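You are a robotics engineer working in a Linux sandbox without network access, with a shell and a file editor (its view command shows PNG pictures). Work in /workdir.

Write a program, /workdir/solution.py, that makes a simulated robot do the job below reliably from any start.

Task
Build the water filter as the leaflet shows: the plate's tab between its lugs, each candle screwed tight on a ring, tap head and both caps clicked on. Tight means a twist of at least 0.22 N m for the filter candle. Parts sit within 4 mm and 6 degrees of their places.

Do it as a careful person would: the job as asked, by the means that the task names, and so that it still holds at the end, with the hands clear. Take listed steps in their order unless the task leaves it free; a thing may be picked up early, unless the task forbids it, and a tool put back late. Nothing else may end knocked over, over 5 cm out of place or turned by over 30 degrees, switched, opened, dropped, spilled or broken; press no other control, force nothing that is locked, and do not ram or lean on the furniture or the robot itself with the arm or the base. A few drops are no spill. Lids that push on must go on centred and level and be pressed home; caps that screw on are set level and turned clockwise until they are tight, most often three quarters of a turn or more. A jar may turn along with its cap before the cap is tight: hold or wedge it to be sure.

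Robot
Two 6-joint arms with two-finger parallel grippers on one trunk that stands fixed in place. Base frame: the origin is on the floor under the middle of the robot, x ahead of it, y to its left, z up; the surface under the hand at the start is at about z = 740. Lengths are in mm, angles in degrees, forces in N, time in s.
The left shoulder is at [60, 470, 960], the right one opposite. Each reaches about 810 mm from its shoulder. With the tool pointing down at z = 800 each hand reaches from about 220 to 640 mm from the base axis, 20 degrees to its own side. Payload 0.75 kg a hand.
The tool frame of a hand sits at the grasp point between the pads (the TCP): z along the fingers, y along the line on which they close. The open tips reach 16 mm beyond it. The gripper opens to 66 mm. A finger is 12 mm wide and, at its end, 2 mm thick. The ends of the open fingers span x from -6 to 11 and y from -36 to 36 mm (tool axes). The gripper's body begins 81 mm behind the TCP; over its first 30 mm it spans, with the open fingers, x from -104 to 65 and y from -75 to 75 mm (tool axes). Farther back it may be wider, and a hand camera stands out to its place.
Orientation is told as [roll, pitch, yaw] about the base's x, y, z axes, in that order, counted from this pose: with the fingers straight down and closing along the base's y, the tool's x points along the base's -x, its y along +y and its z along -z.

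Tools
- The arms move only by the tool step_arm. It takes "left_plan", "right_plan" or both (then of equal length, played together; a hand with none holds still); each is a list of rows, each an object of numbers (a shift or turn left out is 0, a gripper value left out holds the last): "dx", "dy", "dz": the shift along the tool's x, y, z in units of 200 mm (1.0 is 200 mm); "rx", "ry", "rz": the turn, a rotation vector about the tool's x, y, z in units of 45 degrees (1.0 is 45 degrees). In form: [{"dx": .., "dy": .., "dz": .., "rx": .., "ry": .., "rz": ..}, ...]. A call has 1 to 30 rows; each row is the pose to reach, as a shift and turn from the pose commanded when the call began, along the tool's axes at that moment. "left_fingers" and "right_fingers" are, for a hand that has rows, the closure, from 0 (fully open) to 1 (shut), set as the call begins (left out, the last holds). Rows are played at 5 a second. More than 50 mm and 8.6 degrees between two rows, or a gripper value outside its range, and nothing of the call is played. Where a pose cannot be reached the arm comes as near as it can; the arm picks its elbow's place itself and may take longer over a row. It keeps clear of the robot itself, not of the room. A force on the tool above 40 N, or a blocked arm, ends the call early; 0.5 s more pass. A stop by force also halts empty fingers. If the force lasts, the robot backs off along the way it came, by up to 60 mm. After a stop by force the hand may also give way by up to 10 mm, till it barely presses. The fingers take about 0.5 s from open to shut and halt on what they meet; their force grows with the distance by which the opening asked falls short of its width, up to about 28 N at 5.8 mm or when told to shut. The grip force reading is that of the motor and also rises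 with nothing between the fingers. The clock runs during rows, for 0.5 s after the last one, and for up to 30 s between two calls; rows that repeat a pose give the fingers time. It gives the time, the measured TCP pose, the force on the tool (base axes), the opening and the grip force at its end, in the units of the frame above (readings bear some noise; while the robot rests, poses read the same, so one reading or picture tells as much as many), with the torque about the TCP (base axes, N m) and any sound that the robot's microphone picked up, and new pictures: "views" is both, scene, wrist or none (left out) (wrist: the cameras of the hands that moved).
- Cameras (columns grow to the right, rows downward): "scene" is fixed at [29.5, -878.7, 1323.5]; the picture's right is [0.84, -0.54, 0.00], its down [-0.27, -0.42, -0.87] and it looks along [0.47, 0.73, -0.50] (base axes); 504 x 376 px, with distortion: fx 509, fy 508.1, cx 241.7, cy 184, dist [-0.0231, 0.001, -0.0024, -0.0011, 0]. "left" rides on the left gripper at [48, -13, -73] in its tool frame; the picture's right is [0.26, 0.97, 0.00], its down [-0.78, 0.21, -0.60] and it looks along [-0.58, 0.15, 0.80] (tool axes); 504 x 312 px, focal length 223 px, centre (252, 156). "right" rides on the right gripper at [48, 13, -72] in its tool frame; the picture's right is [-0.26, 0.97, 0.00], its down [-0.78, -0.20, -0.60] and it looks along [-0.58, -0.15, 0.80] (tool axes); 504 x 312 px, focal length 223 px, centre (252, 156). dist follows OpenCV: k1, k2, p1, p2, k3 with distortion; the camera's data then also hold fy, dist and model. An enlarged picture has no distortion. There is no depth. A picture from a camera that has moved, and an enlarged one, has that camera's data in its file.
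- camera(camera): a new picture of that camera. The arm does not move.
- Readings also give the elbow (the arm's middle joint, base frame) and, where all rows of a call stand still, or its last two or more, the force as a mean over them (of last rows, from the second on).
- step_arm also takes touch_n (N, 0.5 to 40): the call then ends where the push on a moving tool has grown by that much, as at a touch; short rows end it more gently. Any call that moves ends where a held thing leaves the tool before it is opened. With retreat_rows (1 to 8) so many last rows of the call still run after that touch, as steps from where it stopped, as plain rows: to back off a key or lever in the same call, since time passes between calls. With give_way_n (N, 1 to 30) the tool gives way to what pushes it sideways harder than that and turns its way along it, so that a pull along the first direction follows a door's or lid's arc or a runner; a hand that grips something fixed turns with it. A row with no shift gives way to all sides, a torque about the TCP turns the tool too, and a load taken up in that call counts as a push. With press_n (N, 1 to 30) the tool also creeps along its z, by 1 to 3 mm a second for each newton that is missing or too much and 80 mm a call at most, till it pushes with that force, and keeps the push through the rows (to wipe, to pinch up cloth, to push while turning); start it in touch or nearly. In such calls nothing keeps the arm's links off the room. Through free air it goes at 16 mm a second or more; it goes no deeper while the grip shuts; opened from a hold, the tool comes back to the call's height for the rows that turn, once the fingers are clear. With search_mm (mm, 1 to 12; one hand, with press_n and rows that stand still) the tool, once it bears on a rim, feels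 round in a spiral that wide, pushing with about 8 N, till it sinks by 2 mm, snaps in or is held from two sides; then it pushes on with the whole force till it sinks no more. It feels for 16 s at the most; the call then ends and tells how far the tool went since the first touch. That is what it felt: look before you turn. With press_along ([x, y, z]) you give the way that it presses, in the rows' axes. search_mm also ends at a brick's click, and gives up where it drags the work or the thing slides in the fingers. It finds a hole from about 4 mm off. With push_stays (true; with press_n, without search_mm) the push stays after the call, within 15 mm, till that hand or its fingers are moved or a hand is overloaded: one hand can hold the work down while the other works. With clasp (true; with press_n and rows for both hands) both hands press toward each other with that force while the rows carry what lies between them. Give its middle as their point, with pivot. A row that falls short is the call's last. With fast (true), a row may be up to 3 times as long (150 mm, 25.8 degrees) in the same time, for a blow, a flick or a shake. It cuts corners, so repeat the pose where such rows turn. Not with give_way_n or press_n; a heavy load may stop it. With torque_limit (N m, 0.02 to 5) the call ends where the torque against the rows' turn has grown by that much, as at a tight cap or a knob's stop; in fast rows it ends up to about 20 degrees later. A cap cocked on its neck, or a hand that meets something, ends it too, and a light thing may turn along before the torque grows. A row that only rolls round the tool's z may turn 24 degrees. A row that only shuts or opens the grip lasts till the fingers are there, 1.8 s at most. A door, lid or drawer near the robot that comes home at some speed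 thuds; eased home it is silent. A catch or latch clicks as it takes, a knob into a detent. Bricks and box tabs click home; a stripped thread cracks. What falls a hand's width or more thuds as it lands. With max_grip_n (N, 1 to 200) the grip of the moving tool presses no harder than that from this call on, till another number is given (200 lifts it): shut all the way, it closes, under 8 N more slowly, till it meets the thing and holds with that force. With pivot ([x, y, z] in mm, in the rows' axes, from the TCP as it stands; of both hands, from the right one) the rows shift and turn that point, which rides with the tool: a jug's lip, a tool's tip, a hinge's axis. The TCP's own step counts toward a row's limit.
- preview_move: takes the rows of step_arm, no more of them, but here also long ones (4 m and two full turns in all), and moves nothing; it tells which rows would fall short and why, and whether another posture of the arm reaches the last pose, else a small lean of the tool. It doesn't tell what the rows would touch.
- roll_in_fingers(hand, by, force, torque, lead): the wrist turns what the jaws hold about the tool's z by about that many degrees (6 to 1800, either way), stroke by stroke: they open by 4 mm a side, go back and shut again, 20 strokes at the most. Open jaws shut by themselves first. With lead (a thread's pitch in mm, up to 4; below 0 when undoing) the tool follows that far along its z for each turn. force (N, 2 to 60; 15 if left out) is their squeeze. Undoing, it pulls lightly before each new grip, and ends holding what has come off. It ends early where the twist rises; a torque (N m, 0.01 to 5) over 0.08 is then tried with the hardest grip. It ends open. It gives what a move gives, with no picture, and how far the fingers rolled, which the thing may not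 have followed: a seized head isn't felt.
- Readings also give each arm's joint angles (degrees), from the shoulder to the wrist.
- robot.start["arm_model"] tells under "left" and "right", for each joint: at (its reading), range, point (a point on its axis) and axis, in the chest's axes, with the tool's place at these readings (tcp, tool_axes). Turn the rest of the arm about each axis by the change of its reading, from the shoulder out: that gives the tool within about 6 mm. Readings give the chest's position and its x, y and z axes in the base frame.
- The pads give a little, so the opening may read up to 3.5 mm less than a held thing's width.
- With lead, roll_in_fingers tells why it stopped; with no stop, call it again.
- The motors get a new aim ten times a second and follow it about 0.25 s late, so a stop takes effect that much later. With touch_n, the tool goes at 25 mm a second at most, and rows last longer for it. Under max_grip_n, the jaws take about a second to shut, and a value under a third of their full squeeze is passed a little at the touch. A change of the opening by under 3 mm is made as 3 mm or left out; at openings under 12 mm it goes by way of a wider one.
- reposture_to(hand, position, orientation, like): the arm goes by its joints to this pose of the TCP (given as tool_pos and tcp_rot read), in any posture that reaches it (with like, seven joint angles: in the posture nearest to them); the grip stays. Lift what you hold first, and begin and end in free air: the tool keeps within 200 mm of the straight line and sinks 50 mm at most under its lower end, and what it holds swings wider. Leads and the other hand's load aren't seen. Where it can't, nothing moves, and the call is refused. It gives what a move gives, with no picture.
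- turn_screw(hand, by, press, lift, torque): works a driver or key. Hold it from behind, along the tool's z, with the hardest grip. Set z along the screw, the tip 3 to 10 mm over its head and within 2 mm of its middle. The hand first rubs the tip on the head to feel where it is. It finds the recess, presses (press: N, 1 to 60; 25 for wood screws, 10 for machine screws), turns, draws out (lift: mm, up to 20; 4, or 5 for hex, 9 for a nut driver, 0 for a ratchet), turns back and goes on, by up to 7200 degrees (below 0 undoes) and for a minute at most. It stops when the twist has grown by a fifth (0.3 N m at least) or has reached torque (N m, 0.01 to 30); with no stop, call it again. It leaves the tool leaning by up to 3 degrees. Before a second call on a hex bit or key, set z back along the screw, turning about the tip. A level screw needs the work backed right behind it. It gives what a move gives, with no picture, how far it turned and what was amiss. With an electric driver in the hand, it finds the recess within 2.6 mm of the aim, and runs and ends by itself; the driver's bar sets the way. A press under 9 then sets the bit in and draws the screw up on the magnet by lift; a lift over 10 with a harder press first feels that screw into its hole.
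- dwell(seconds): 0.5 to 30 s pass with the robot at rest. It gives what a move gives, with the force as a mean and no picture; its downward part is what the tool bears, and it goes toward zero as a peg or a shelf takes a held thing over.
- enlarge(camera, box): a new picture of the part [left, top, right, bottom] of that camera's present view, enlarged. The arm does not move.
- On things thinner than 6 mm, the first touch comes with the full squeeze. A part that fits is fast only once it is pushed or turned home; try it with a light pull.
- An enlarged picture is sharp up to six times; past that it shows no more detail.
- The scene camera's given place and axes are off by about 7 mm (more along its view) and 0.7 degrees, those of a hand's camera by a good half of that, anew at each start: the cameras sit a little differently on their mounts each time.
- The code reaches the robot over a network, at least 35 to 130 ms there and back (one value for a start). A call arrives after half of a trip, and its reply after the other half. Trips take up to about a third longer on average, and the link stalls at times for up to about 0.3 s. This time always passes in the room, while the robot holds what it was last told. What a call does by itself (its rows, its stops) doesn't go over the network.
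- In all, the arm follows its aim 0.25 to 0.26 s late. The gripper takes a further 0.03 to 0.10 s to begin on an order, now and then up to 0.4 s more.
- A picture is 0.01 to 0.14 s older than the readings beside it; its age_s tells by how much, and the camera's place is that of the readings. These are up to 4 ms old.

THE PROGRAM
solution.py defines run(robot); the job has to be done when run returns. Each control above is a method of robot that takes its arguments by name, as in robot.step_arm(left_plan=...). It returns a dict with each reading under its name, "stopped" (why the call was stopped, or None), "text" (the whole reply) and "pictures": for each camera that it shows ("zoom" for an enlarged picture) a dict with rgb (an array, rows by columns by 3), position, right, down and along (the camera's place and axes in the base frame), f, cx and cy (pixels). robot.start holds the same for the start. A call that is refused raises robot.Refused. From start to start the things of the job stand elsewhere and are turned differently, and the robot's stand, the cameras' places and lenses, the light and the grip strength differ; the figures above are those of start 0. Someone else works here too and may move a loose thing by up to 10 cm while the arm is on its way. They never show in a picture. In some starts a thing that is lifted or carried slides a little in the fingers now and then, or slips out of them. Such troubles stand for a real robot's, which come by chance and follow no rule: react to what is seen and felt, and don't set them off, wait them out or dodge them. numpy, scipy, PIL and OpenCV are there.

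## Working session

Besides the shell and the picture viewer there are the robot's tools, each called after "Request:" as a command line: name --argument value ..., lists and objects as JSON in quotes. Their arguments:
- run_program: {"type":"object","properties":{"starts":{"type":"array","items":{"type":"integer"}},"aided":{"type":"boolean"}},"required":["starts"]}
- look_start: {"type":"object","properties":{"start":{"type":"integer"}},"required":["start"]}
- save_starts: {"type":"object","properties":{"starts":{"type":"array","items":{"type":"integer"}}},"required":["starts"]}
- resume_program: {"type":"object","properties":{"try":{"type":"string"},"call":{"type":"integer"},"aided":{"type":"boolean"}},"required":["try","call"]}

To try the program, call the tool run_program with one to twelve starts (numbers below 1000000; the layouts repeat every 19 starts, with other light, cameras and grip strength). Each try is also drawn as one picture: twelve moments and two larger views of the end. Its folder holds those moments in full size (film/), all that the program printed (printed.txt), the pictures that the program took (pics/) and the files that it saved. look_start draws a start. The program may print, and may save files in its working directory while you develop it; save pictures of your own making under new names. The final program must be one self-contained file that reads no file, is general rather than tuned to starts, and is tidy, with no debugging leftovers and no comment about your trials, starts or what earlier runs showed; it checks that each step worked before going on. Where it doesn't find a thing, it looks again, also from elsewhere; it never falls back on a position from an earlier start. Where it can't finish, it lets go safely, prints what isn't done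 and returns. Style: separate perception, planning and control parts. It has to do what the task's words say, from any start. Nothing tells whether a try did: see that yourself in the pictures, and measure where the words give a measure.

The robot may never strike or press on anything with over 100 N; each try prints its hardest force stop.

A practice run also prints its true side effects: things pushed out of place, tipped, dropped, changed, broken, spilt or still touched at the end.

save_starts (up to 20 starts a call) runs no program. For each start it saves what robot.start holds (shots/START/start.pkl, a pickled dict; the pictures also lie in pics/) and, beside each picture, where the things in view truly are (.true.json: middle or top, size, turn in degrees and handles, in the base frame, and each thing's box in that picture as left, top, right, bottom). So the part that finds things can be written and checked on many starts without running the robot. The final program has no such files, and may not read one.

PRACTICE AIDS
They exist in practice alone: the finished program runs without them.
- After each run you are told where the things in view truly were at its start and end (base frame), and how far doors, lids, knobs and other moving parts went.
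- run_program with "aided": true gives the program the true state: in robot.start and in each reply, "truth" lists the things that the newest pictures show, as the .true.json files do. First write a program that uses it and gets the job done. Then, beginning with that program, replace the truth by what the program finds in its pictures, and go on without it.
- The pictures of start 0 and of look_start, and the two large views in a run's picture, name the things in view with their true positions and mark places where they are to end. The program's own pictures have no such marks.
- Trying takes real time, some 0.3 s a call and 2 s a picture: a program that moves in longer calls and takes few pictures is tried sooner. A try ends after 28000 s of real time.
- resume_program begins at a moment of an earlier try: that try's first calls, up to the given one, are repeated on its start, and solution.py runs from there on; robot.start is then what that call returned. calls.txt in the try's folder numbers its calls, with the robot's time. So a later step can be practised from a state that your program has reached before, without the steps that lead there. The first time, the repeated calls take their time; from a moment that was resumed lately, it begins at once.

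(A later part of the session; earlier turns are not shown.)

```bash
cd /workdir/src; cat geom.py shapes.py parts.py
```

```text
"""Builds the gravity water filter shown on the leaflet."""

import cv2
import numpy as np
from scipy.spatial.transform import Rotation

# =============================================================================
# Geometry. Lengths are in mm, angles in degrees, poses are 4x4 matrices.
# =============================================================================

UP = np.array([0.0, 0.0, 1.0])
FINGERS_DOWN = np.diag([-1.0, 1.0, -1.0])


def vec(*values):
    return np.array(values, float)


def unit(v):
    v = np.asarray(v, float)
    return v / np.maximum(np.linalg.norm(v, axis=-1, keepdims=True), 1e-9)


def norm(v):
    return float(np.linalg.norm(v))


def wrap(angle):
    return (angle + 180.0) % 360.0 - 180.0


def heading(v):
    return float(np.degrees(np.arctan2(v[1], v[0])))


def bearing(angle):
    return vec(np.cos(np.radians(angle)), np.sin(np.radians(angle)), 0.0)


def rot(rotation_vector):
    return cv2.Rodrigues(np.radians(np.asarray(rotation_vector, float)))[0]


def rot_z(angle):
    return rot([0.0, 0.0, angle])


def rot_log(R):
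    return np.degrees(Rotation.from_matrix(R).as_rotvec())


def angle_between(a, b):
    return float(np.degrees(np.arccos(np.clip(unit(a) @ unit(b), -1.0, 1.0))))


def rot_between(a, b):
    """The smallest rotation that takes direction a to direction b."""
    return rot(unit(np.cross(a, b)) * angle_between(a, b))


def pose(position=(0.0, 0.0, 0.0), R=None):
    T = np.eye(4)
    T[:3, 3] = position
    if R is not None:
        T[:3, :3] = R
    return T


def inverse(T):
    return pose(-T[:3, :3].T @ T[:3, 3], T[:3, :3].T)


def apply(T, points):
    return np.asarray(points, float) @ T[:3, :3].T + T[:3, 3]


def place_of(T):
    return T[:3, 3].copy()


def axis_of(T):
    return T[:3, 2].copy()


def yaw_of(T):
    return heading(T[:3, 0])


def shifted(T, shift):
    return pose(T[:3, 3] + shift, T[:3, :3])


def turned(T, R, about):
    """Pose T after the rotation R about a point."""
    return pose(about + R @ (T[:3, 3] - about), R @ T[:3, :3])


def difference(A, B):
    """The shift and the turn, along the base axes, that take pose B to pose A."""
    return np.r_[A[:3, 3] - B[:3, 3], rot_log(A[:3, :3] @ B[:3, :3].T)]


def between(A, B, step, turn):
    """Even steps from pose A, which is left out, to pose B."""
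    d = difference(B, A)
    count = int(max(norm(d[:3]) / step, norm(d[3:]) / turn)) + 1
    return [pose(A[:3, 3] + d[:3] * k / count, rot(d[3:] * k / count) @ A[:3, :3]) for k in range(1, count)] + [B]


def tool_axes(azimuth, tilt=0.0):
    """Fingers that lean from straight down towards the azimuth and close level."""
    return rot_z(azimuth) @ rot([0.0, -tilt, 0.0]) @ FINGERS_DOWN


def circle(radius, z=0.0, count=24):
    a = np.arange(count) * 2.0 * np.pi / count
    return np.c_[radius * np.cos(a), radius * np.sin(a), np.full(count, z)]
from geom import *

# =============================================================================
# Perception: pictures, shapes and their edges
# =============================================================================


class View:
    """A picture without distortion, with its camera's pose and what hides parts of it."""

    def __init__(self, picture, camera_pose=None):
        self.f, self.cx, self.cy = float(picture["f"]), float(picture["cx"]), float(picture["cy"])
        rgb = np.asarray(picture["rgb"], np.uint8)
        if picture.get("dist") is not None:
            lens = np.array([[self.f, 0, self.cx - 0.5], [0, picture.get("fy", self.f), self.cy - 0.5], [0, 0, 1]])
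            ideal = lens.copy()
            ideal[1, 1] = self.f
            rgb = cv2.undistort(rgb, lens, np.asarray(picture["dist"], float), None, ideal)
        if camera_pose is None:
            axes = np.c_[picture["right"], picture["down"], picture["along"]]
            camera_pose = pose(picture["position"], Rotation.from_matrix(axes).as_matrix())
        self.rgb, self.pose = rgb, camera_pose
        self.height, self.width = rgb.shape[:2]
        self.hidden = np.zeros(rgb.shape[:2], np.uint8)
        self.blockers, self.maps = [], {}
        self.smooth = cv2.GaussianBlur(rgb.astype(np.float32), (0, 0), 0.7)

    @property
    def eye(self):
        return self.pose[:3, 3]

    def depth(self, points):
        return (np.asarray(points, float) - self.eye) @ self.pose[:3, 2]

    def project(self, points):
        local = (np.asarray(points, float) - self.eye) @ self.pose[:3, :3]
        return self.f * local[..., :2] / np.maximum(local[..., 2:], 1.0) + [self.cx, self.cy]

    def rays(self, pixels):
        flat = (np.asarray(pixels, float) - [self.cx, self.cy]) / self.f
        return np.concatenate([flat, np.ones_like(flat[..., :1])], -1) @ self.pose[:3, :3].T

    def on_level(self, pixels, z):
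        rays = self.rays(pixels)
        return self.eye + rays * ((z - self.eye[2]) / np.minimum(rays[..., 2], -1e-3))[..., None]

    def shows(self, pixels, border=3):
        u, v = pixels[..., 0], pixels[..., 1]
        inside = (u > border) & (u < self.width - border) & (v > border) & (v < self.height - border)
        rows, columns = np.clip(v, 0, self.height - 1).astype(int), np.clip(u, 0, self.width - 1).astype(int)
        return inside & (self.hidden[rows, columns] == 0)

    def sees(self, points):
        """Which points no other known thing stands in front of."""
        free = np.ones(len(points), bool)
        for shape, T in self.blockers:
            to_local = inverse(T)
            eye = apply(to_local, self.eye)
            rays = apply(to_local, points) - eye
            near = np.linalg.norm(np.cross(unit(rays), shape.centre - eye), axis=1) < shape.size
            if near.any() and not shape.clear:
                free[near] &= (1.0 - shape.cast(eye, rays[near])[0]) * np.linalg.norm(rays[near], axis=1) < 2.0
        return free

    def colours(self, pixels):
        grid = np.atleast_3d(pixels.reshape(len(pixels), -1, 2) - 0.5).astype(np.float32)
        found = cv2.remap(self.smooth, grid[..., 0], grid[..., 1], cv2.INTER_LINEAR, borderMode=cv2.BORDER_REPLICATE)
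        return found.reshape(pixels.shape[:-1] + (3,))

    def hide(self, points, margin=1.0):
        """Marks the convex hull of these points as hiding what lies behind it."""
        points = points[self.depth(points) > 3.0]
        if len(points) < 3:
            return
        hull = cv2.convexHull(np.clip(self.project(points), -2e4, 2e4).astype(np.int32))
        cv2.fillConvexPoly(self.hidden, hull, 1)
        thickness = int(2 * margin * self.f / np.median(self.depth(points)))
        cv2.polylines(self.hidden, [hull], True, 1, int(np.clip(thickness, 1, 100)))


def creases(profile):
    """The corners of a profile that are sharp enough to show as a line."""
    corners = np.array(profile, float)
    slopes = [heading(step) for step in np.diff(corners, axis=0)]
    bends = [90.0] + [abs(wrap(b - a)) for a, b in zip(slopes, slopes[1:])] + [90.0]
    return [tuple(corner) for corner, bend in zip(corners, bends) if bend > 22.0 and corner[0] > 0]


class Shape:
    """A part's surface, made of upright bodies of revolution and boxes.

    A lathe is (colour, (x, y) of its axis, profile of (radius, z) corners);
    a box is (colour, lowest corner, highest corner).
    """

    def __init__(self, lathes=(), boxes=(), clear=False):
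        self.lathes, self.boxes, self.clear = lathes, boxes, clear
        bands = [(x, y, *a, *b) for _, (x, y), profile in lathes for a, b in zip(profile, profile[1:])]
        self.bands = np.array(bands, float).reshape(-1, 6)
        self.rings = np.array(sorted({(x, y, *corner) for _, (x, y), profile in lathes for corner in creases(profile)}), float)
        self.face_colours = np.array([c for c, _, profile in lathes for _ in profile[1:]] + [b[0] for b in boxes] + [""])
        corners = np.array([(i, j, k) for i in (0, 1) for j in (0, 1) for k in (0, 1)])
        pairs = [(a, b) for a in range(8) for b in range(a) if np.abs(corners[a] - corners[b]).sum() == 1]
        solids = [np.where(corners, high, low).astype(float) for _, low, high in boxes]
        self.lines = np.array([(s[a], s[b]) for s in solids for a, b in pairs], float).reshape(-1, 2, 3)
        self.hull = np.vstack([circle(r, z, 16) + [x, y, 0] for _, (x, y), profile in lathes for r, z in profile] + solids)
        self.centre = vec(0.0, 0.0, (self.hull[:, 2].min() + self.hull[:, 2].max()) / 2)
        self.size = float(np.linalg.norm(self.hull - self.centre, axis=1).max())
        self.skin = self._skin(max(8.0, self.size / 6))

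    def _skin(self, spacing):
        points = [self.lines.reshape(-1, 3), self.lines.mean(1)]
        for x, y, r0, z0, r1, z1 in self.bands:
            for share in np.linspace(0.0, 1.0, int(np.hypot(r1 - r0, z1 - z0) / spacing) + 2):
                r, z = r0 + share * (r1 - r0), z0 + share * (z1 - z0)
                points.append(circle(r, z, int(2 * np.pi * r / spacing) + 1) + [x, y, 0])
        points = np.vstack(points)
        return points[np.unique(np.round(points / spacing * 1.5), axis=0, return_index=True)[1]]

    def distance(self, points):
        """How far each point is from the surface."""
        x, y, r0, z0, r1, z1 = self.bands.T[:, None, :]
        r, z = np.hypot(points[:, :1] - x, points[:, 1:2] - y) - r0, points[:, 2:] - z0
        share = np.clip((r * (r1 - r0) + z * (z1 - z0)) / ((r1 - r0) ** 2 + (z1 - z0) ** 2), 0.0, 1.0)
        nearest = np.hypot(r - share * (r1 - r0), z - share * (z1 - z0)).min(1, initial=np.inf)
        for _, low, high in self.boxes:
            nearest = np.minimum(nearest, np.linalg.norm(points - np.clip(points, low, high), axis=1))
        return nearest

    def cast(self, origin, rays):
        """For each ray the share of its length at which it first meets a face, and that face's number."""
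        x, y, r0, z0, r1, z1 = self.bands.T[:, None, :]
        dx, dy, dz = rays.T[:, :, None]
        ox, oy, oz = origin[0] - x, origin[1] - y, origin[2]
        flat = np.abs(z1 - z0) < 1e-6
        with np.errstate(all="ignore"):
            slope = (r1 - r0) / np.where(flat, 1.0, z1 - z0)
            reach = r0 + slope * (oz - z0)
            a = dx * dx + dy * dy - (slope * dz) ** 2
            b = ox * dx + oy * dy - reach * slope * dz
            root = np.sqrt(b * b - a * (ox * ox + oy * oy - reach * reach))
            shares = np.full(a.shape, np.inf)
            for t in ((-b - root) / a, (-b + root) / a):
                z = oz + t * dz
                shares = np.where(((z - z0) * (z - z1) <= 0) & (t > 0) & (t < shares), t, shares)
            t = (z0 - oz) / dz
            r = np.hypot(ox + t * dx, oy + t * dy)
            shares = np.where(flat, np.where(((r - r0) * (r - r1) <= 0) & (t > 0), t, np.inf), shares)
            for _, low, high in self.boxes:
                t0, t1 = (low - origin) / rays, (high - origin) / rays
                near, far = np.minimum(t0, t1).max(1), np.maximum(t0, t1).min(1)
                shares = np.c_[shares, np.where((near <= far) & (near > 0), near, np.inf)]
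        first = shares.min(1)
        return first, np.where(np.isfinite(first), shares.argmin(1), -1)

    def edges(self, eye, spacing):
        """Points and tangents of the creases and outlines that can be seen from the eye."""
        points, tangents = [], []

        def add_line(a, b):
            count = int(round(norm(b - a) / spacing))
            if count:
                points.append(a + (b - a) * ((np.arange(count) + 0.5) / count)[:, None])
                tangents.append(np.tile(unit(b - a), (count, 1)))

        for x, y, r, z in self.rings:
            around = circle(1.0, 0.0, int(np.clip(2 * np.pi * r / spacing, 8, 160)))
            points.append(around * r + [x, y, z])
            tangents.append(np.c_[-around[:, 1], around[:, 0], around[:, 2]])
        for x, y, r0, z0, r1, z1 in self.bands:
            if abs(z1 - z0) > 1e-6:
                away = eye - [x, y, 0]
                cosine = (r0 + (r1 - r0) / (z1 - z0) * (eye[2] - z0)) / max(norm(away[:2]), 1e-6)
                for side in (-1, 1) if abs(cosine) < 1 else ():
                    out = bearing(heading(away) + side * np.degrees(np.arccos(cosine)))
                    add_line(out * (r0 + 0.02) + [x, y, z0], out * (r1 + 0.02) + [x, y, z1])
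        for a, b in self.lines:
            add_line(a, b)
        points, tangents = np.vstack(points), np.vstack(tangents)
        if self.clear:
            return points, tangents
        rays = points - eye
        seen = (1.0 - self.cast(eye, rays)[0]) * np.linalg.norm(rays, axis=1) < 0.3
        return points[seen], tangents[seen]


class Edges:
    """The edge points of a shape that one view shows, in the shape's own frame."""

    def __init__(self, shape, T, view, count=60):
        self.view = view
        eye = apply(inverse(T), view.eye)
        pixel = max(view.depth(apply(T, shape.centre)), 20.0) / view.f
        spacing = max(min(shape.size, 200 * pixel) * 2 * np.pi / count, 2.0 * pixel)
        self.points, self.tangents = shape.edges(eye, spacing)
        self.total = len(self.points)
        pixels, normals = self.in_picture(T)
        keep = view.shows(pixels + 2 * normals) & view.shows(pixels - 2 * normals) & (view.depth(apply(T, self.points)) > 10)
        keep &= view.sees(apply(T, self.points))
        self.points, self.tangents = self.points[keep], self.tangents[keep]

    def in_picture(self, T):
        pixels = self.view.project(apply(T, self.points))
        along = unit(self.view.project(apply(T, self.points + 0.05 * self.tangents)) - pixels)
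        return pixels, np.c_[-along[:, 1], along[:, 0]]

    def responses(self, T, reach):
        """How much of an edge the picture has at each step along each point's normal."""
        pixels, normals = self.in_picture(T)
        steps = np.arange(-reach - 2, reach + 3, dtype=float)
        along = np.c_[normals[:, 1], -normals[:, 0]][:, None]
        spots = pixels[:, None] + steps[None, :, None] * normals[:, None]
        left, middle, right = (self.view.colours(spots + k * along) for k in (-1.0, 0.0, 1.0))
        across = np.linalg.norm((left + middle + right)[:, 2:] - (left + middle + right)[:, :-2], axis=2) / 3
        lengthwise = np.linalg.norm(right - left, axis=2)[:, 1:-1]
        before, here, after = across[:, :-2], across[:, 1:-1], across[:, 2:]
        peak = (here >= before) & (here > after) & self.view.shows(spots[:, 2:-2], 1)
        offsets = steps[2:-2] + np.where(peak, 0.5 * (after - before) / np.maximum(2 * here - before - after, 1e-3), 0)
        aligned = here ** 2 / (here ** 2 + (3.0 * lengthwise[:, 1:-1]) ** 2 + 1e-6)
        return pixels, normals, offsets, peak * aligned * here ** 2 / (here ** 2 + EDGE_CONTRAST ** 2)


EDGE_CONTRAST = 12.0


class Fit:
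    """A pose with its support: the mean edge response, the share of edges in view, the information matrix."""

    def __init__(self, T, score, share, information):
        self.pose, self.score, self.share, self.information = T, score, share, information


def edge_equations(edges, T, pivot, sigma):
    """Normal equations for a shift (mm) and a turn about the pivot (degrees), and the summed response."""
    view = edges.view
    if len(edges.points) < 3:
        return np.zeros((6, 6)), np.zeros(6), 0.0
    pixels, normals, offsets, strength = edges.responses(T, int(np.ceil(2.5 * sigma)))
    weights = strength * np.exp(-0.5 * (offsets / sigma) ** 2)
    total = weights.sum(1)
    miss = (weights * offsets).sum(1) / (total + 1e-6)
    trust = total / (total + 0.25) / (sigma ** 2 + (weights * offsets ** 2).sum(1) / (total + 1e-6) - miss ** 2)
    world = apply(T, edges.points)
    flat = (pixels - [view.cx, view.cy]) / view.f
    pull = np.c_[normals, -(normals * flat).sum(1)] @ view.pose[:3, :3].T * (view.f / view.depth(world))[:, None]
    jacobian = np.c_[pull, np.radians(np.cross(world - pivot, pull))]
    return (jacobian.T * trust) @ jacobian, (jacobian.T * trust) @ miss, float(weights.max(1).sum())


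def fit_shape(shape, start, views, spread, reach=6.0, prior=None, pivot=None):
    """Moves a shape from the start pose till its edges lie on those in the views.

    spread holds how far the pose may be from the prior (the start, if left out): three
    shifts and three turns along the base axes, or a whole information matrix.
    """
    prior = start if prior is None else prior
    local_pivot = shape.centre if pivot is None else pivot
    stiffness = np.diag(1.0 / np.asarray(spread, float) ** 2) if np.ndim(spread) == 1 else spread
    T, sigma = start, reach / 2.0
    while True:
        edges = [Edges(shape, T, view) for view in views]
        for _ in range(3):
            about = apply(T, local_pivot)
            terms = [edge_equations(e, T, about, max(sigma, 0.8)) for e in edges]
            information = sum(t[0] for t in terms) * 0.2 + stiffness
            drift = np.r_[about - apply(prior, local_pivot), rot_log(T[:3, :3] @ prior[:3, :3].T)]
            step = np.linalg.solve(information, sum(t[1] for t in terms) * 0.2 - stiffness @ drift)
            T = shifted(turned(T, rot(step[3:]), about), step[:3])
        if sigma <= 0.8:
            break
        sigma *= 0.62
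    shown = sum(len(e.points) for e in edges)
    score = sum(edge_equations(e, T, about, 0.9)[2] for e in edges) / max(shown, 12)
    return Fit(T, score, shown / max(max(e.total for e in edges), 1), information)


def slide_search(shape, T, view, reach, keep=3):
    """Poses, best first, at which the shape's edges match when it is slid across the view by up to reach (mm)."""
    edges = Edges(shape, T, view)
    centre = apply(T, shape.centre)
    if len(edges.points) < 6:
        return [T]
    per_mm = view.f / max(view.depth(centre), 20.0)
    scale = min(1.0, 28.0 / (shape.size * per_mm), 45.0 / (reach * per_mm))
    span = int(np.ceil(reach * per_mm * scale))
    maps = direction_maps(view, scale)
    maps = np.pad(maps, ((0, 0), (span, span), (span, span)), constant_values=0.25)
    pixels, normals = edges.in_picture(T)
    bins = np.round(np.arctan2(normals[:, 1], normals[:, 0]) / np.pi * len(maps)).astype(int) % len(maps)
    votes = np.zeros((2 * span + 1, 2 * span + 1), np.float32)
    for k, (u, v) in zip(bins, (pixels * scale).astype(int)):
        votes += maps[k, v:v + 2 * span + 1, u:u + 2 * span + 1]
    rows, columns = np.nonzero(votes >= cv2.dilate(votes, np.ones((5, 5))))
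    best = np.argsort(-votes[rows, columns])[:keep]
    spot = view.project(centre)
    found = []
    for shift in (np.c_[columns, rows][best] - span) / scale:
        found.append(turned(T, rot_between(view.rays(spot), view.rays(spot + shift)), view.eye))
    return found


def direction_maps(view, scale, bins=12):
    """Edge responses of a shrunken view, one map for each direction of the edge's normal."""
    size = (int(np.ceil(view.width * scale)), int(np.ceil(view.height * scale)))
    small = cv2.GaussianBlur(cv2.resize(view.rgb, size, interpolation=cv2.INTER_AREA).astype(np.float32), (0, 0), 0.6)
    gx, gy = cv2.Sobel(small, cv2.CV_32F, 1, 0) / 4, cv2.Sobel(small, cv2.CV_32F, 0, 1) / 4
    xx, xy, yy = (gx * gx).sum(2), (gx * gy).sum(2), (gy * gy).sum(2)
    power = xx + yy + 1e-6
    strength = power / (power + (1.6 * EDGE_CONTRAST) ** 2)
    hidden = cv2.resize(view.hidden, size, interpolation=cv2.INTER_NEAREST) > 0
    maps = []
    for a in np.arange(bins) * np.pi / bins:
        c, s = np.float32(np.cos(a)), np.float32(np.sin(a))
        aligned = (c * c * xx + 2 * c * s * xy + s * s * yy) / power
        maps.append(np.where(hidden, np.float32(0.25), cv2.GaussianBlur(strength * aligned ** 4, (0, 0), 0.6)))
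    return np.array(maps)
from shapes import *

# =============================================================================
# The parts. Each part's frame has z = 0 at its foot; +x points to the tank's tap and the plate's tab.
# =============================================================================

TABLE_TOP, BOARD_TOP = 740.0, 752.0
BOARD_HALF = vec(170.0, 420.0)
SOCKET = vec(127.6, 0.0, 0.0)
STUDS = [bearing(a) * 46.0 for a in (60.0, 180.0, 300.0)]
STUD_PROFILE = [(5.9, 17.2), (5.9, 34.5), (5.2, 35.5), (5.2, 37.2), (0.0, 37.2)]

SHAPES = {
    "board": Shape(boxes=[("black", (*-BOARD_HALF, TABLE_TOP - BOARD_TOP), (*BOARD_HALF, 0.0))]),
    "tank": Shape(
        [("white", (0, 0), [(88.7, 3), (82, 72)]),
         ("blue", (0, 0), [(82, 72), (82, 78.8)]),
         ("white", (0, 0), [(82, 78.8), (82, 185), (78.6, 185), (78.6, 79), (0, 79)]),
         ("white", SOCKET[:2], [(5.6, 67), (6.6, 80), (12.9, 91), (12.9, 125.4), (9.5, 125.4), (9.5, 111), (0, 111)]),
         ("white", SOCKET[:2], [(31.3, 5.2), (31.3, 14.3), (0, 14.3)])],
        [("blue", (80, -20.2, 171.5), (99.7, 20.2, 182.9)), ("blue", (87.7, -20.2, 182.9), (99.7, -13.8, 192.7)),
         ("blue", (87.7, 13.8, 182.9), (99.7, 20.2, 192.7)), ("white", (80, -39, 2), (164.5, 39, 5.2))]),
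    "plate": Shape(
        [("blue", (0, 0), [(0, 0), (76, 0), (77, 9.6), (86, 9.6), (86, 25.7), (84.4, 25.7), (83, 17.2), (6.7, 17.2),
                           (6.7, 54), (5, 57), (0, 57)])]
        + [("white", stud[:2], STUD_PROFILE) for stud in STUDS],
        [("blue", (84, -11.7, 9.8), (103.7, 11.7, 16.3))]),
    "ring": Shape([("red", (0, 0), [(7.2, 0), (17, 0), (17, 4.6), (7.2, 4.6), (7.2, 0)])]),
    "barrel": Shape([("glass", (0, 0), [(78.5, 2), (82, 2), (82, 133), (78.5, 133)])], clear=True),
    "lid": Shape([("white", (0, 0), [(76, 0), (76, 8.4), (85, 8.4), (85, 13), (27.8, 13), (27.8, 29), (24.7, 29), (24.7, 7.4)])]),
    "strainer": Shape([("steel", (0, 0), [(0, 0), (21, 0), (23.4, 3), (23.4, 28), (28.2, 28), (28.2, 31.6), (23.5, 31.6),
                                          (23.5, 42), (20.4, 42), (20.4, 2), (0, 2)])]),
    "candle": Shape([("white", (0, 0), [(6.5, 0), (24.5, 0), (24.5, 16.1), (23.9, 16.1)]),
                     ("beige", (0, 0), [(23.9, 16.1), (23.9, 86.8), (20.4, 97.2), (10, 101.8), (0, 103)])]),
    "dust cap": Shape([("blue", (0, 0), [(0, 0.4), (28, 0.4), (28, 11.7), (26, 16), (0, 16)])]),
    "tap head": Shape([("blue", (0, 0), [(0, 12.7), (14.7, 12.7), (14.7, 22.9), (11.5, 28), (0, 28)])]),
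    "vent cap": Shape([("grey", (0, 0), [(0, 0), (11, 0), (11, 13.1), (8, 18), (0, 18)])]),
}
```

```bash
cd /workdir/src; cat fing.py kin.py arm.py calib.py
```

```text
from shapes import *


class Fingers:
    """The outline of a gripper's two fingers as its own camera sees them, in the tool frame."""

    centre, size = vec(0.0, 0.0, 0.0), 45.0
    OUTLINE = [((-1.2, 0.0, 16.4), (-21.1, 5.4, -40.0), 20), ((-1.2, 0.0, 16.4), (8.9, 0.0, 16.4), 8),
               ((8.9, 1.2, 16.4), (17.4, 18.6, -25.0), 20)]
    SECTIONS = [(16.4, -1.2, 8.9, 0.0, 1.8), (-31.0, -17.5, 18.7, 1.0, 21.5), (-44.0, -22.0, 28.5, 1.5, 26.0),
                (-54.0, -24.0, 31.5, 1.5, 27.0), (-64.0, -22.0, 27.0, 1.5, 25.0)]

    def __init__(self, opening):
        self.opening = opening

    def _placed(self, points, side):
        return (np.asarray(points, float) + [0.0, self.opening / 2, 0.0]) * [1.0, side, 1.0]

    def edges(self, eye, spacing):
        points, tangents = [], []
        for side in (-1.0, 1.0):
            for start, end, count in self.OUTLINE:
                a, b = self._placed([start, end], side)
                points.append(a + (b - a) * (np.arange(1, count + 1) / (count + 1))[:, None])
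                tangents.append(np.tile(unit(b - a), (count, 1)))
        return np.vstack(points), np.vstack(tangents)

    def pieces(self):
        """Convex pieces that together hold both fingers."""
        cuts = [[(x, y, z) for x in (x0, x1) for y in (y0, y1)] for z, x0, x1, y0, y1 in self.SECTIONS]
        return [self._placed(a + b, side) for side in (-1.0, 1.0) for a, b in zip(cuts, cuts[1:])]


def find_mount(picture, tool, opening):
    """The hand camera's pose in the tool frame, from where the fingers show; None if they don't."""
    view = View(picture)
    view.pose = inverse(tool) @ view.pose
    fingers = Fingers(opening)
    fits = [fit_shape(fingers, guess, [view], [4, 4, 4, 0.25, 0.25, 0.25], reach=16, prior=pose())
            for depth in (-6.0, 0.0, 6.0) for guess in slide_search(fingers, pose(view.pose[:3, 2] * depth), view, 12, 2)]
    best = max(fits, key=lambda fit: fit.score)
    return inverse(best.pose) @ view.pose if best.score > 0.55 else None
from geom import *

TOOL_IN_WRIST = np.array([[0.0, 0.0, 1.0], [0.0, 1.0, 0.0], [-1.0, 0.0, 0.0]])
JOINTS = [0, 1, 3, 4, 5, 6]


def rot_x(angle):
    return rot([angle, 0.0, 0.0])


def rot_y(angle):
    return rot([0.0, angle, 0.0])


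class Linkage:
    """Forward and inverse kinematics of one arm, sized from the robot's arm model."""

    def __init__(self, model, chest):
        points = np.array(model["point"], float)
        self.mirror = float(np.sign(model["axis"][0][2]))
        self.shoulder = points[1] + chest
        self.limits = np.array(model["range"], float)[JOINTS]
        upper = points[3] - points[1]
        self.upper, self.fore = norm(upper), norm(points[5] - points[3])
        self.hand = norm(np.array(model["tcp"]) - points[5])
        ahead = upper @ bearing(self.mirror * model["at"][0])
        self.crook = np.degrees(np.arctan2(ahead, upper[2])) - model["at"][1]

    def chain(self, q):
        """The elbow, the wrist and the tool's pose at these joint angles."""
        waist = rot_z(self.mirror * q[0])
        elbow = self.shoulder + waist @ rot_y(q[1] + self.crook) @ UP * self.upper
        R = waist @ rot_y(q[1] + q[2] - 90.0)
        wrist = elbow + R[:, 0] * self.fore
        R = R @ rot_x(self.mirror * q[3]) @ rot_y(q[4]) @ rot_x(self.mirror * q[5])
        return elbow, wrist, pose(wrist + R[:, 0] * self.hand, R @ TOOL_IN_WRIST)

    def forward(self, q):
        return self.chain(q)[2]

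    def jacobian(self, q):
        """The TCP's shift (mm) and the tool's turn (degrees) for a degree of each joint."""
        T = self.forward(q)
        moved = [self.forward(q + step) for step in np.eye(6) * 0.01]
        return np.array([difference(X, T) for X in moved]).T / 0.01

    def inverse(self, T):
        """Joint angles with the elbow up and the wrist bent down; None if the arm is too short."""
        to_wrist = T[:3, 3] - T[:3, 2] * self.hand - self.shoulder
        span = norm(to_wrist)
        if not abs(self.upper - self.fore) + 1.0 < span < self.upper + self.fore:
            return None
        slant = np.degrees(np.arctan2(norm(to_wrist[:2]), to_wrist[2]))
        at_shoulder = np.degrees(np.arccos((self.upper ** 2 + span ** 2 - self.fore ** 2) / (2 * self.upper * span)))
        at_wrist = np.degrees(np.arccos((self.fore ** 2 + span ** 2 - self.upper ** 2) / (2 * self.fore * span)))
        waist, lift = heading(to_wrist), slant - at_shoulder - self.crook
        W = (rot_z(waist) @ rot_y(slant + at_wrist - 90.0)).T @ T[:3, :3] @ TOOL_IN_WRIST.T
        twist, bend, roll = np.degrees([np.arctan2(W[1, 0], -W[2, 0]), np.arccos(np.clip(W[0, 0], -1, 1)),
                                        np.arctan2(W[0, 1], W[0, 2])])
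        m = self.mirror
        return vec(m * waist, lift, slant + at_wrist - lift, m * twist, bend, m * roll)
from kin import *
from fing import *

# =============================================================================
# Control: one arm
# =============================================================================

FULL_OPENING = 66.0
JOINT_STIFFNESS = vec(2.0, 2.8, 5.0, 1.0, 1.0, 0.3)


class Setback(Exception):
    """A step went wrong in a way that a new look and a new try may mend."""


def angles_to_axes(angles):
    return Rotation.from_euler("xyz", angles, degrees=True).as_matrix() @ FINGERS_DOWN


def axes_to_angles(R):
    return Rotation.from_matrix(R @ FINGERS_DOWN).as_euler("xyz", degrees=True)


class Arm:
    """One arm. Poses are the true ones: the joint readings corrected by the calibrated offsets."""

    def __init__(self, robot, side):
        self.robot, self.side = robot, side
        self.linkage = Linkage(robot.start["arm_model"][side], np.array(robot.start["chest position"]))
        self.offsets, self.trim = np.zeros(6), np.zeros((2, 6))
        self.held, self.in_hand, self.weight, self.sounds = None, None, 0.0, []
        self._note(robot.start)
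        self.aim, self.aim_known = self.read, False
        picture = robot.start["pictures"][side]
        self.lens = View(picture)
        self.given_mount = inverse(self.read) @ self.lens.pose
        found = find_mount(picture, self.read, self.opening)
        self.mount = self.given_mount if found is None else found

    def _note(self, reply):
        self.reply = reply
        self.read = pose(reply[self.side + "_tool_pos"], angles_to_axes(reply[self.side + "_tcp_rot"]))
        solved = self.linkage.inverse(self.read)
        self.readings = np.array(reply[self.side + "_joint angles"])[JOINTS] if solved is None else solved
        self.opening = reply[self.side + "_grip_width"]
        self.force = np.array(reply[self.side + "_contact_force"])
        self.moment = np.array(reply[self.side + "_moment"])
        return reply

    @property
    def joints(self):
        return self.readings + self.offsets

    @property
    def tool(self):
        return self.linkage.forward(self.joints)

    def _lags(self, q):
        """How far each joint's command has to lead the joint, when it rises and when it falls."""
        load = norm((self.linkage.chain(q)[1] - self.linkage.shoulder)[:2]) / 400.0
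        bare = self.trim + [[0.2, 0.7 - load, 0.1, 0.15, 0.3, 0.2], [-0.15, 0.5 - 2.7 * load, -0.8, -0.13, -0.25, -0.15]]
        return bare + self.lead_for(q, UP * self.weight)

    def lead_for(self, q, force):
        """How far the joints' commands have to lead for the TCP to exert a force."""
        return np.degrees(self.linkage.jacobian(q)[:3].T @ force) / 1000.0 / JOINT_STIFFNESS if force.any() else 0.0

    def _lose_aim(self):
        self.aim, self.aim_known = self.read, False

    def fix_aim(self):
        """Gives the arm an absolute command, so that the relative rows start from a known pose. Needs free air."""
        if not self.aim_known:
            aim = self.linkage.forward(self.readings + self._lags(self.joints).mean(0))
            self.aim = aim
            self._note(self.robot.reposture_to(hand=self.side, position=place_of(aim).tolist(),
                                               orientation=axes_to_angles(aim[:3, :3]).tolist()))
            self.aim_known = True

    def _play(self, commands, **options):
        """Plays joint commands as rows; returns why they were stopped, if they were."""
        poses = [self.aim]
        for command in commands:
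            poses += between(poses[-1], self.linkage.forward(command), 48.0, 8.3)
        for first in range(1, len(poses), 30):
            steps = [inverse(self.aim) @ T for T in poses[first:first + 30]]
            rows = [dict(zip(("dx", "dy", "dz", "rx", "ry", "rz"), np.r_[T[:3, 3] / 200, rot_log(T[:3, :3]) / 45].tolist()))
                    for T in steps]
            reply = self._note(self.robot.step_arm(**{self.side + "_plan": rows}, **options))
            self.aim = poses[first + len(steps) - 1]
            if reply["stopped"] or "reach" in reply["text"]:
                self._lose_aim()
                return reply["stopped"] or "out of reach"
        return None

    def follow(self, path, learn=True, **options):
        """Goes along a joint path, with each command led by what friction and weight will take from it."""
        at, way, commands = self.joints, np.zeros(6), []
        for q in path:
            moving = np.abs(q - at) > 0.05
            way = np.where(moving, np.sign(q - at), way)
            rising, falling = self._lags(q)
            side = way.copy()
            if self.weight > 5.0:
                side[1:3] = np.where(way[1:3] == 0, 0.6 * way[2:0:-1], way[1:3])
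            lead = (rising + falling + side * (rising - falling)) / 2 - self.offsets
            if not commands and len(path) > 1:
                commands.append(at + lead)
            at = np.where(moving, q, at)
            commands.append(at + lead)
        stopped = self._play(commands, **options)
        if stopped:
            raise Setback(f"the {self.side} arm stopped: {stopped}")
        if learn:
            miss = np.clip(at - self.joints, -0.8, 0.8) * np.abs(way)
            self.trim += 0.3 * miss * np.where([way > 0, way < 0], 1.0, 0.5)

    def glide(self, T, step=25.0, **options):
        """Goes to a pose on a straight line."""
        path = [self.linkage.inverse(X) for X in between(self.tool, T, step, 6.0)]
        if any(q is None for q in path):
            raise Setback(f"a pose is beyond the {self.side} arm's reach")
        self.follow(path, **options)

    def settle(self, T, within=0.6, tries=5):
        for _ in range(tries):
            miss = difference(T, self.tool)
            if norm(miss[:3] * [1.0, 1.0, 0.4]) < within and norm(miss[3:]) < within:
                break
            self.glide(T)

    def _work_fingers(self, closure, **options):
        still = {self.side + "_plan": [{"dx": 0.0}] * 2, self.side + "_fingers": float(closure)}
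        if self._note(self.robot.step_arm(**still, **options))["stopped"]:
            self._lose_aim()

    def open(self, width=FULL_OPENING):
        self._work_fingers(1.0 - min(width, FULL_OPENING) / FULL_OPENING, max_grip_n=200)

    def shut(self, force=200):
        self._work_fingers(1.0, max_grip_n=force)

    def photograph(self, box=None):
        """A view from the hand's camera, enlarged to a box if one is given, with the fingers masked."""
        if box is None:
            picture = self.robot.camera(camera=self.side)["pictures"][self.side]
        else:
            picture = self.robot.enlarge(camera=self.side, box=[float(v) for v in box])["pictures"]["zoom"]
        view = View(picture)
        self.read = view.pose @ inverse(self.given_mount)
        solved = self.linkage.inverse(self.read)
        self.readings = self.readings if solved is None else solved
        view.pose = self.tool @ self.mount
        for piece in Fingers(self.opening).pieces():
            view.hide(apply(self.tool, piece), 0.8)
        return view

    def frame(self, points, margin):
        """A view enlarged to these points with a margin (mm) round them."""
        lens = self.lens
        lens.pose = self.tool @ self.mount
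        return self.photograph(box_round(lens, points, margin))


def box_round(view, points, margin):
    """The box of the view's own proportions that holds the points; None if that is about the whole view."""
    size = vec(view.width, view.height)
    pixels = np.clip(view.project(points), 0.0, size)
    border = margin * view.f / max(float(np.median(view.depth(points))), 30.0)
    low, high = pixels.min(0) - border, pixels.max(0) + border
    share = max(((high - low) / size).max(), 1.0 / 6.0)
    if share > 0.9:
        return None
    corner = np.clip((low + high - size * share) / 2, 0.0, size * (1.0 - share))
    return np.r_[corner, corner + size * share]
from scipy.optimize import least_squares
from geom import *

# =============================================================================
# Perception: calibrating the joints
# =============================================================================

OFFSET_SPREAD = vec(1.0, 1.0, 1.2, 2.0, 2.0, 3.0)
MODEL_ERROR = vec(1.2, 1.2, 1.2, 0.35, 0.35, 0.35)


class Calibration:
    """Finds the joints' offsets from sightings of parts that stand upright at a known height."""

    def __init__(self, arms):
        self.arms, self.sightings, self.marks = list(arms), [], []

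    def new_mark(self, shape, T, height):
        self.marks.append((shape, height, vec(T[0, 3], T[1, 3], yaw_of(T))))
        return len(self.marks) - 1

    def pose_of(self, mark, values=None):
        x, y, yaw = self.marks[mark][2] if values is None else values
        return pose([x, y, self.marks[mark][1]], rot_z(yaw))

    def add(self, arm, mark, fit):
        to_centre = pose(self.marks[mark][0].centre)
        weight = np.linalg.cholesky(np.linalg.inv(np.linalg.inv(fit.information) + np.diag(MODEL_ERROR ** 2))).T
        self.sightings.append((self.arms.index(arm), arm.readings, inverse(arm.tool) @ fit.pose @ to_centre, mark, weight))

    def _misses(self, unknowns):
        offsets, places = unknowns[:12].reshape(2, 6), unknowns[12:].reshape(-1, 3)
        misses = [(offsets / OFFSET_SPREAD).ravel(), (places - [mark[2] for mark in self.marks]).ravel() / 100.0]
        for k, readings, seen, mark, weight in self.sightings:
            expected = self.pose_of(mark, places[mark]) @ pose(self.marks[mark][0].centre)
            miss = weight @ difference(self.arms[k].linkage.forward(readings + offsets[k]) @ seen, expected)
            misses.append(miss / (1.0 + miss @ miss / 25.0) ** 0.25)
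        return np.concatenate(misses)

    def solve(self):
        start = np.concatenate([arm.offsets for arm in self.arms] + [mark[2] for mark in self.marks])
        unknowns = least_squares(self._misses, start, diff_step=1e-5, max_nfev=8, x_scale="jac").x
        for arm, offsets in zip(self.arms, unknowns[:12].reshape(2, 6)):
            arm.offsets = offsets
        self.marks = [(*mark[:2], place) for mark, place in zip(self.marks, unknowns[12:].reshape(-1, 3))]
```

```bash
cd /workdir/src; cat room.py plan.py
```

```text
from parts import *
from arm import *

# =============================================================================
# Planning: what is in the way
# =============================================================================

# Balls (x, y, z, radius) that cover a finger, y counted from its pad, and the rest of the hand, in the tool frame.
FINGER_BALLS = np.array([(x, y, z, r) for xs, y, z, r in [
    ((1, 6.5), 1, 14.2, 2.3), ((0, 7), 2.3, 8, 3.2), ((-3, 3, 9), 3.5, 1, 4), ((-5, 2, 9), 6, -8, 6),
    ((-7, 1, 9), 9, -19, 8), ((-8, 9), 12, -32, 11), ((-10, 4, 17), 14, -48, 13), ((-8, 12), 14, -68, 14)] for x in xs])
HAND_BALLS = np.array([(x, y, -98, 19) for x in (-15, 15) for y in (-60, -30, 0, 30, 60)] + [
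    (0, 0, -125, 38), (0, 0, -160, 36), (0, 0, -200, 38), (48, -12, -78, 18), (48, 12, -78, 18), (35, 0, -95, 18),
    (-80, 0, -120, 32), (-50, 0, -135, 24)], float)
FOREARM_RADIUS = 38.0

# Furniture: the robot's own stand in the base frame, the leaflet and the wall behind the board in the board's frame.
ROBOT_STAND = Shape(boxes=[("", (-200, -600, 0), (205, 600, 825))])
BACKGROUND = Shape(boxes=[("", (205, 30, -12), (400, 400, 230)), ("", (310, -1000, -12), (500, 1000, 800))])


class Part:
    def __init__(self, kind, T):
        self.kind, self.shape, self.pose = kind, SHAPES[kind], T
        self.fitted = False

    @property
    def centre(self):
        return apply(self.pose, self.shape.centre)

    @property
    def lean(self):
        return angle_between(axis_of(self.pose), UP)


class Room:
    """What is known to stand on the table."""

    def __init__(self, board):
        self.board, self.parts, self.fixtures = board, [], []

    def of_kind(self, kind):
        return [part for part in self.parts if part.kind == kind]

    def ground(self, points, margin=0.0):
        """The height of the board or the table under each point."""
        on_board = (np.abs(apply(inverse(self.board), points)[..., :2]) < BOARD_HALF + np.asarray(margin)[..., None]).all(-1)
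        return np.where(on_board, BOARD_TOP, TABLE_TOP)

    def things(self, without=()):
        return [(part.shape, part.pose) for part in self.parts if part not in without] + self.fixtures

    def obstacles(self, without=()):
        return self.things(without) + [(ROBOT_STAND, pose()), (BACKGROUND, self.board)]


def gap_to(obstacles, points, radii, enough=40.0):
    """The smallest gap between some balls and the obstacles, if it is less than enough."""
    for shape, T in obstacles:
        local = apply(inverse(T), points)
        near = np.linalg.norm(local - shape.centre, axis=1) - radii < shape.size + enough
        if near.any():
            enough = min(enough, float((shape.distance(local[near]) - radii[near]).min()))
    return enough


def arm_balls(arm, q, opening):
    """Centres and radii of the balls that cover the fingers, the hand and the forearm, in that order."""
    elbow, wrist, tool = arm.linkage.chain(q)
    finger = FINGER_BALLS + [0.0, opening / 2, 0.0, 0.0]
    hand = np.vstack([finger, finger * [1, -1, 1, 1], HAND_BALLS])
    forearm = np.linspace(wrist, elbow, 8)[1:]
    return np.vstack([apply(tool, hand[:, :3]), forearm]), np.r_[hand[:, 3], np.full(len(forearm), FOREARM_RADIUS)]


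def posture(arm, T):
    """Joint angles for a tool pose, if they are well clear of the joints' ends and of singular postures."""
    q = arm.linkage.inverse(T)
    if q is None:
        return None
    low, high = arm.linkage.limits.T
    inside = ((q - arm.offsets > low + 4.0) & (q - arm.offsets < high - 4.0)).all()
    return q if inside and 28.0 < q[2] < 150.0 and abs(q[3]) < 115.0 and q[4] > 14.0 else None


def free_gap(room, arm, q, opening=None, load=None):
    """The gap that the arm, with a load (part, pose in the tool frame), has to everything at this posture."""
    points, radii = arm_balls(arm, q, arm.opening if opening is None else opening)
    part, in_hand = load or (arm.held, arm.in_hand)
    if part is not None:
        skin = apply(arm.linkage.forward(q) @ in_hand, part.shape.skin)
        points, radii = np.vstack([points, skin]), np.r_[radii, np.zeros(len(skin))]
    above = float((points[:, 2] - radii - room.ground(points, radii + 10.0)).min())
    return min(above, gap_to(room.obstacles([part]), points, radii))


def joint_line(a, b, step=4.0):
    count = int(np.abs((b - a) * [1.0, 1.0, 1.0, 0.7, 0.7, 0.55]).max() / step) + 1
    return list(np.linspace(a, b, count + 1)[1:])


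def route(room, arm, goal):
    """A joint path from the arm's posture to the goal that keeps as clear as its two ends allow."""
    start = arm.joints
    ends = [(place_of(arm.linkage.forward(q)), min(free_gap(room, arm, q) - 2.0, 28.0)) for q in (start, goal)]

    def clear(a, b):
        for q in joint_line(a, b, 2.0):
            tcp = place_of(arm.linkage.forward(q))
            if free_gap(room, arm, q) < min([28.0] + [gap + 0.1 * norm(tcp - end) for end, gap in ends]):
                return False
        return True

    def ways_out(q):
        """Paths that lift the tool from a posture, higher and higher, drawn in to the shoulder where they must."""
        path, T = [q], arm.linkage.forward(q)
        inward = unit((arm.linkage.shoulder - place_of(T)) * [1.0, 1.0, 0.0])
        yield path
        for _ in range(14):
            for shift in (UP * 30.0, UP * 25.0 + inward * 15.0, UP * 15.0 + inward * 25.0):
                higher = posture(arm, shifted(T, shift))
                if higher is not None and clear(path[-1], higher):
                    path, T = path + [higher], shifted(T, shift)
                    break
            else:
                return
            yield path

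    if clear(start, goal):
        return joint_line(start, goal)
    outs, ins = list(ways_out(start)), list(ways_out(goal))

    def height(path):
        return arm.linkage.forward(path[-1])[2, 3]

    levels = np.arange(min(height(outs[0]), height(ins[0])) + 30.0, max(height(outs[-1]), height(ins[-1])) + 30.0, 30.0)
    tried = set()
    for level in levels:
        out, into = (min(paths, key=lambda path: abs(height(path) - level)) for paths in (outs, ins))
        if (len(out), len(into)) not in tried:
            tried.add((len(out), len(into)))
            if clear(out[-1], into[-1]):
                return out[1:] + joint_line(out[-1], into[-1]) + into[-2::-1]
    rng = np.random.default_rng(0)
    for _ in range(60):
        via = (outs[-1][-1] + ins[-1][-1]) / 2 + rng.normal(size=6) * [15, 15, 15, 5, 10, 5] + [0, -15, 0, 0, 0, 0]
        if posture(arm, arm.linkage.forward(via)) is not None and clear(outs[-1][-1], via) and clear(via, ins[-1][-1]):
            return outs[-1][1:] + joint_line(outs[-1][-1], via) + joint_line(via, ins[-1][-1]) + ins[-1][-2::-1]
    raise Setback(f"the {arm.side} arm has no free way")


def look_pose(arm, target, distance, R):
    """The tool pose with these axes whose camera has the target at that distance, just short of the fingertips."""
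    eye = place_of(arm.mount)
    sight = unit(vec(0.0, 0.0, 62.0) - eye)
    return pose(target - R @ (eye + sight * distance), R)


def find_look(room, arm, target, distance, wish=(0.0, 10.0, 0.0)):
    """A free posture that looks at the target, as near as may be to the wished side, tilt and roll."""
    ahead = heading(target - arm.linkage.shoulder)
    options = [(side, tilt, wish[2] * share, far) for side in (-40, -20, 0, 20, 40) for tilt in range(-20, 61, 10)
               for share in (1.0, 0.5) for far in (1.0, 1.3, 1.7, 2.2)]
    options.sort(key=lambda o: abs(o[0] - wish[0]) / 2 + abs(o[1] - wish[1]) + abs(o[2] - wish[2]) / 3 + 50 * (o[3] - 1))
    for side, tilt, roll, far in options:
        q = posture(arm, look_pose(arm, target, distance * far, tool_axes(ahead + side, tilt) @ rot_z(roll)))
        if q is not None and free_gap(room, arm, q) > 30.0:
            return q
    raise Setback(f"the {arm.side} arm finds no place to look from")
from room import *

# =============================================================================
# Planning: grasps, seats and places to set things down
# =============================================================================

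FINGERTIP, PAD_MIDDLE = 16.4, 3.0


class Grasp:
    """A tool pose in a part's frame. Grasps of one family differ only by a turn about the part's axis."""

    def __init__(self, family, point, depth, azimuth, tilt, width, across=PAD_MIDDLE):
        R = tool_axes(azimuth, tilt)
        self.pose = pose(point - R @ [across, 0.0, FINGERTIP - depth], R)
        self.family, self.tilt, self.width = (family, tilt), tilt, width
        self.opening = min(max(width + 18.0, 36.0), FULL_OPENING)


def top_grasps(lowest, depth, width, most=55, across=PAD_MIDDLE):
    """Grasps across a round part from above, with the fingertips down to the given height on it."""
    return [Grasp(("top", lowest), UP * (lowest + depth * bearing(tilt)[0] + 5.0 * abs(bearing(tilt)[1])), depth, azimuth, tilt,
                  width, across)
            for tilt in range(-55, 56, 5) if abs(tilt) <= most and (tilt % 10 == 0 or abs(tilt) > 30) for azimuth in range(0, 360, 15)]


def body_grasps(height, depth, width):
    """Grasps across a round part at a slant, to turn it over."""
    return [Grasp("body", UP * height, depth, azimuth, side * tilt, width)
            for tilt in (20, 35, 45, 55, 70, 90, 110, 135, 150) for side in (-1, 1) for azimuth in range(0, 360, 15)]


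def wall_grasps(radius, top, depth, skip=0):
    """Grasps on the wall of an open vessel, leaning along the rim."""
    return [Grasp(("wall", depth, side), bearing(angle) * radius + UP * (top - depth / 2 * bearing(tilt)[0]), depth / 2,
                  angle + side, tilt, 3.4)
            for tilt in (-30, -15, 0, 15, 25, 35, 45, 52) for side in (-90, 90) for angle in range(skip, 360 - max(skip, 1) + 1, 10)]


GRASPS = {
    "tank": wall_grasps(79.8, 185.0, 44.0, skip=40),
    "barrel": wall_grasps(80.0, 135.0, 26.0),
    "plate": top_grasps(27.0, 16.0, 13.4),
    "lid": top_grasps(15.0, 7.0, 55.6),
    "ring": top_grasps(-1.5, 3.8, 34.0, most=40) + top_grasps(0.3, 2.0, 34.0, most=30),
    "candle": top_grasps(62.0, 18.0, 47.8, most=0, across=0.0) + body_grasps(62.0, 16.0, 47.8),
    "strainer": top_grasps(33.0, 5.0, 47.0) + body_grasps(26.0, 12.0, 56.4),
    "dust cap": top_grasps(2.5, 5.0, 56.0) + body_grasps(8.0, 5.0, 56.0),
    "tap head": top_grasps(13.5, 5.0, 29.4) + body_grasps(18.0, 6.0, 29.4),
    "vent cap": top_grasps(2.5, 6.0, 22.0) + body_grasps(8.0, 6.0, 22.0),
}
KEYED = ("tank", "plate")


def reach_cost(room, arm, part, T, grasp, rise=40.0, elbow=None):
    """How awkward it is to hold the part at pose T with this grasp, and to come and go; None if it can't be done."""
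    tool = T @ grasp.pose
    tilt = angle_between(axis_of(tool), -UP)
    if tilt > 57.0 or abs(tool[2, 1]) > 0.45:
        return None
    postures = [posture(arm, X) for X in (tool, shifted(tool, UP * rise), shifted(tool, -50.0 * axis_of(tool)))]
    least = (58.0 if part.kind == "tank" else 38.0) if elbow is None else elbow
    if any(q is None or q[2] < least for q in postures) or np.ptp(postures, axis=0).max() > 60.0:
        return None
    obstacles, fingers = room.obstacles([part]), 2 * len(FINGER_BALLS)
    points, radii = arm_balls(arm, postures[0], grasp.opening)
    above = points[:, 2] - radii - room.ground(points)
    if above[:fingers].min() < -1.2:
        return None
    points[:fingers, 2] += 6.0
    gap = min(above[fingers:].min() - 3.0, gap_to(obstacles, points, radii, 18.0))
    if gap > 2.5:
        gap = min(gap, gap_to([(part.shape, T)], points[fingers:], radii[fingers:], 18.0),
                  gap_to(obstacles, *arm_balls(arm, postures[2], grasp.opening), 18.0))
    if gap <= 2.5:
        return None
    _, _, bent, twist, bend, roll = postures[0]
    bent = min(q[2] for q in postures)
    return (18.0 - gap + 0.12 * tilt + 12.0 * abs(tool[2, 1]) + 0.25 * max(0.0, 70.0 - bent) + 0.6 * max(0.0, 48.0 - bent)
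            + 0.03 * abs(twist) + 0.3 * max(0.0, 30.0 - bend) + 0.015 * abs(roll) + 0.1 * max(0.0, abs(roll) - 130.0))


def ways_to_take(room, arm, part, T, grasps=None, **limits):
    """The grasps that work on the part at pose T, with their costs, best first."""
    costs = [(reach_cost(room, arm, part, T, grasp, **limits), grasp) for grasp in grasps or GRASPS[part.kind]]
    return sorted([way for way in costs if way[0] is not None], key=lambda way: way[0])


class Goal:
    """Where a part is to go: a pose, or any turn of it about its own axis."""

    def __init__(self, T, any_turn, rise=40.0, most_tilt=180.0):
        self.pose, self.any_turn, self.rise, self.most_tilt = T, any_turn, rise, most_tilt
        self.known = {}

    def way(self, room, arm, part, grasp):
        """The cost and the tool pose of the best way to get there with this grasp, or None."""
        key = arm.side, grasp.family if self.any_turn else grasp
            poses = [self.pose @ pose(R=rot_z(a)) for a in (range(0, 360, 15) if self.any_turn else [0])]
            ways = [(reach_cost(room, arm, part, T, grasp, self.rise), T @ grasp.pose)
                    for T in poses if abs(grasp.tilt) <= self.most_tilt]
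            self.known[key] = min([way for way in ways if way[0] is not None], key=lambda way: way[0], default=None)


class Transfer:
    """One arm takes a part with a grasp and brings it to a goal, where the tool has the given pose."""

    def __init__(self, cost, arm, grasp, goal, tool, slide=False):
        self.cost, self.arm, self.grasp, self.goal, self.tool, self.slide = cost, arm, grasp, goal, tool, slide

    @property
    def result(self):
        return self.tool @ inverse(self.grasp.pose)


def best_transfer(room, arm, part, ways, goal):
    best = None
    for cost, grasp in ways:
        if best is not None and cost >= best.cost:
            break
        way = goal.way(room, arm, part, grasp)
        if way is not None and (best is None or cost + way[0] < best.cost):
            best = Transfer(cost + way[0], arm, grasp, goal, way[1])
    return best


def free_spots(room, part):
    """Level places on the board and on the table beside it where the part fits, each with its gap to other things."""
    radius = part.shape.rings[:, 2].max()
    x, y = np.meshgrid(np.arange(-150.0, 151.0, 10.0), np.arange(-640.0, 401.0, 10.0))
    x, y = x.ravel(), y.ravel()
    foot = min(radius, 25.0) + 8.0
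    on_board = (np.abs(x) < BOARD_HALF[0] - foot) & (np.abs(y) < BOARD_HALF[1] - foot)
    beside = (y < -BOARD_HALF[1] - radius - 15.0) & (x > -BOARD_HALF[0] + foot)
    spots = apply(room.board, np.c_[x, y, np.where(on_board, 0.0, TABLE_TOP - BOARD_TOP)][on_board | beside])
    gaps = np.full(len(spots), 60.0)
    for shape, T in room.things([part]):
        outline = cv2.convexHull(apply(T, shape.hull)[:, :2].astype(np.float32))
        near = np.nonzero(np.linalg.norm(spots[:, :2] - T[:2, 3], axis=1) < 2 * shape.size + radius + 60.0)[0]
        gaps[near] = np.minimum(gaps[near], [-cv2.pointPolygonTest(outline, tuple(spots[k, :2]), True) - radius for k in near])
    return spots[gaps > 7.0], gaps[gaps > 7.0]


def spread_out(spots, costs, apart, count):
    """The cheapest spots that lie some way apart."""
    chosen = []
    for k in np.argsort(costs):
        if len(chosen) < count and all(norm(spots[k] - spots[j]) >= apart for j in chosen):
            chosen.append(k)
    return chosen


def span(arm, points):
    return np.linalg.norm((points - arm.linkage.shoulder)[..., :2], axis=-1)


def fits_at(room, part, T, gap=6.0):
    skin = apply(T, part.shape.skin)
    return gap_to(room.obstacles([part]), skin, np.zeros(len(skin))) > gap
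```

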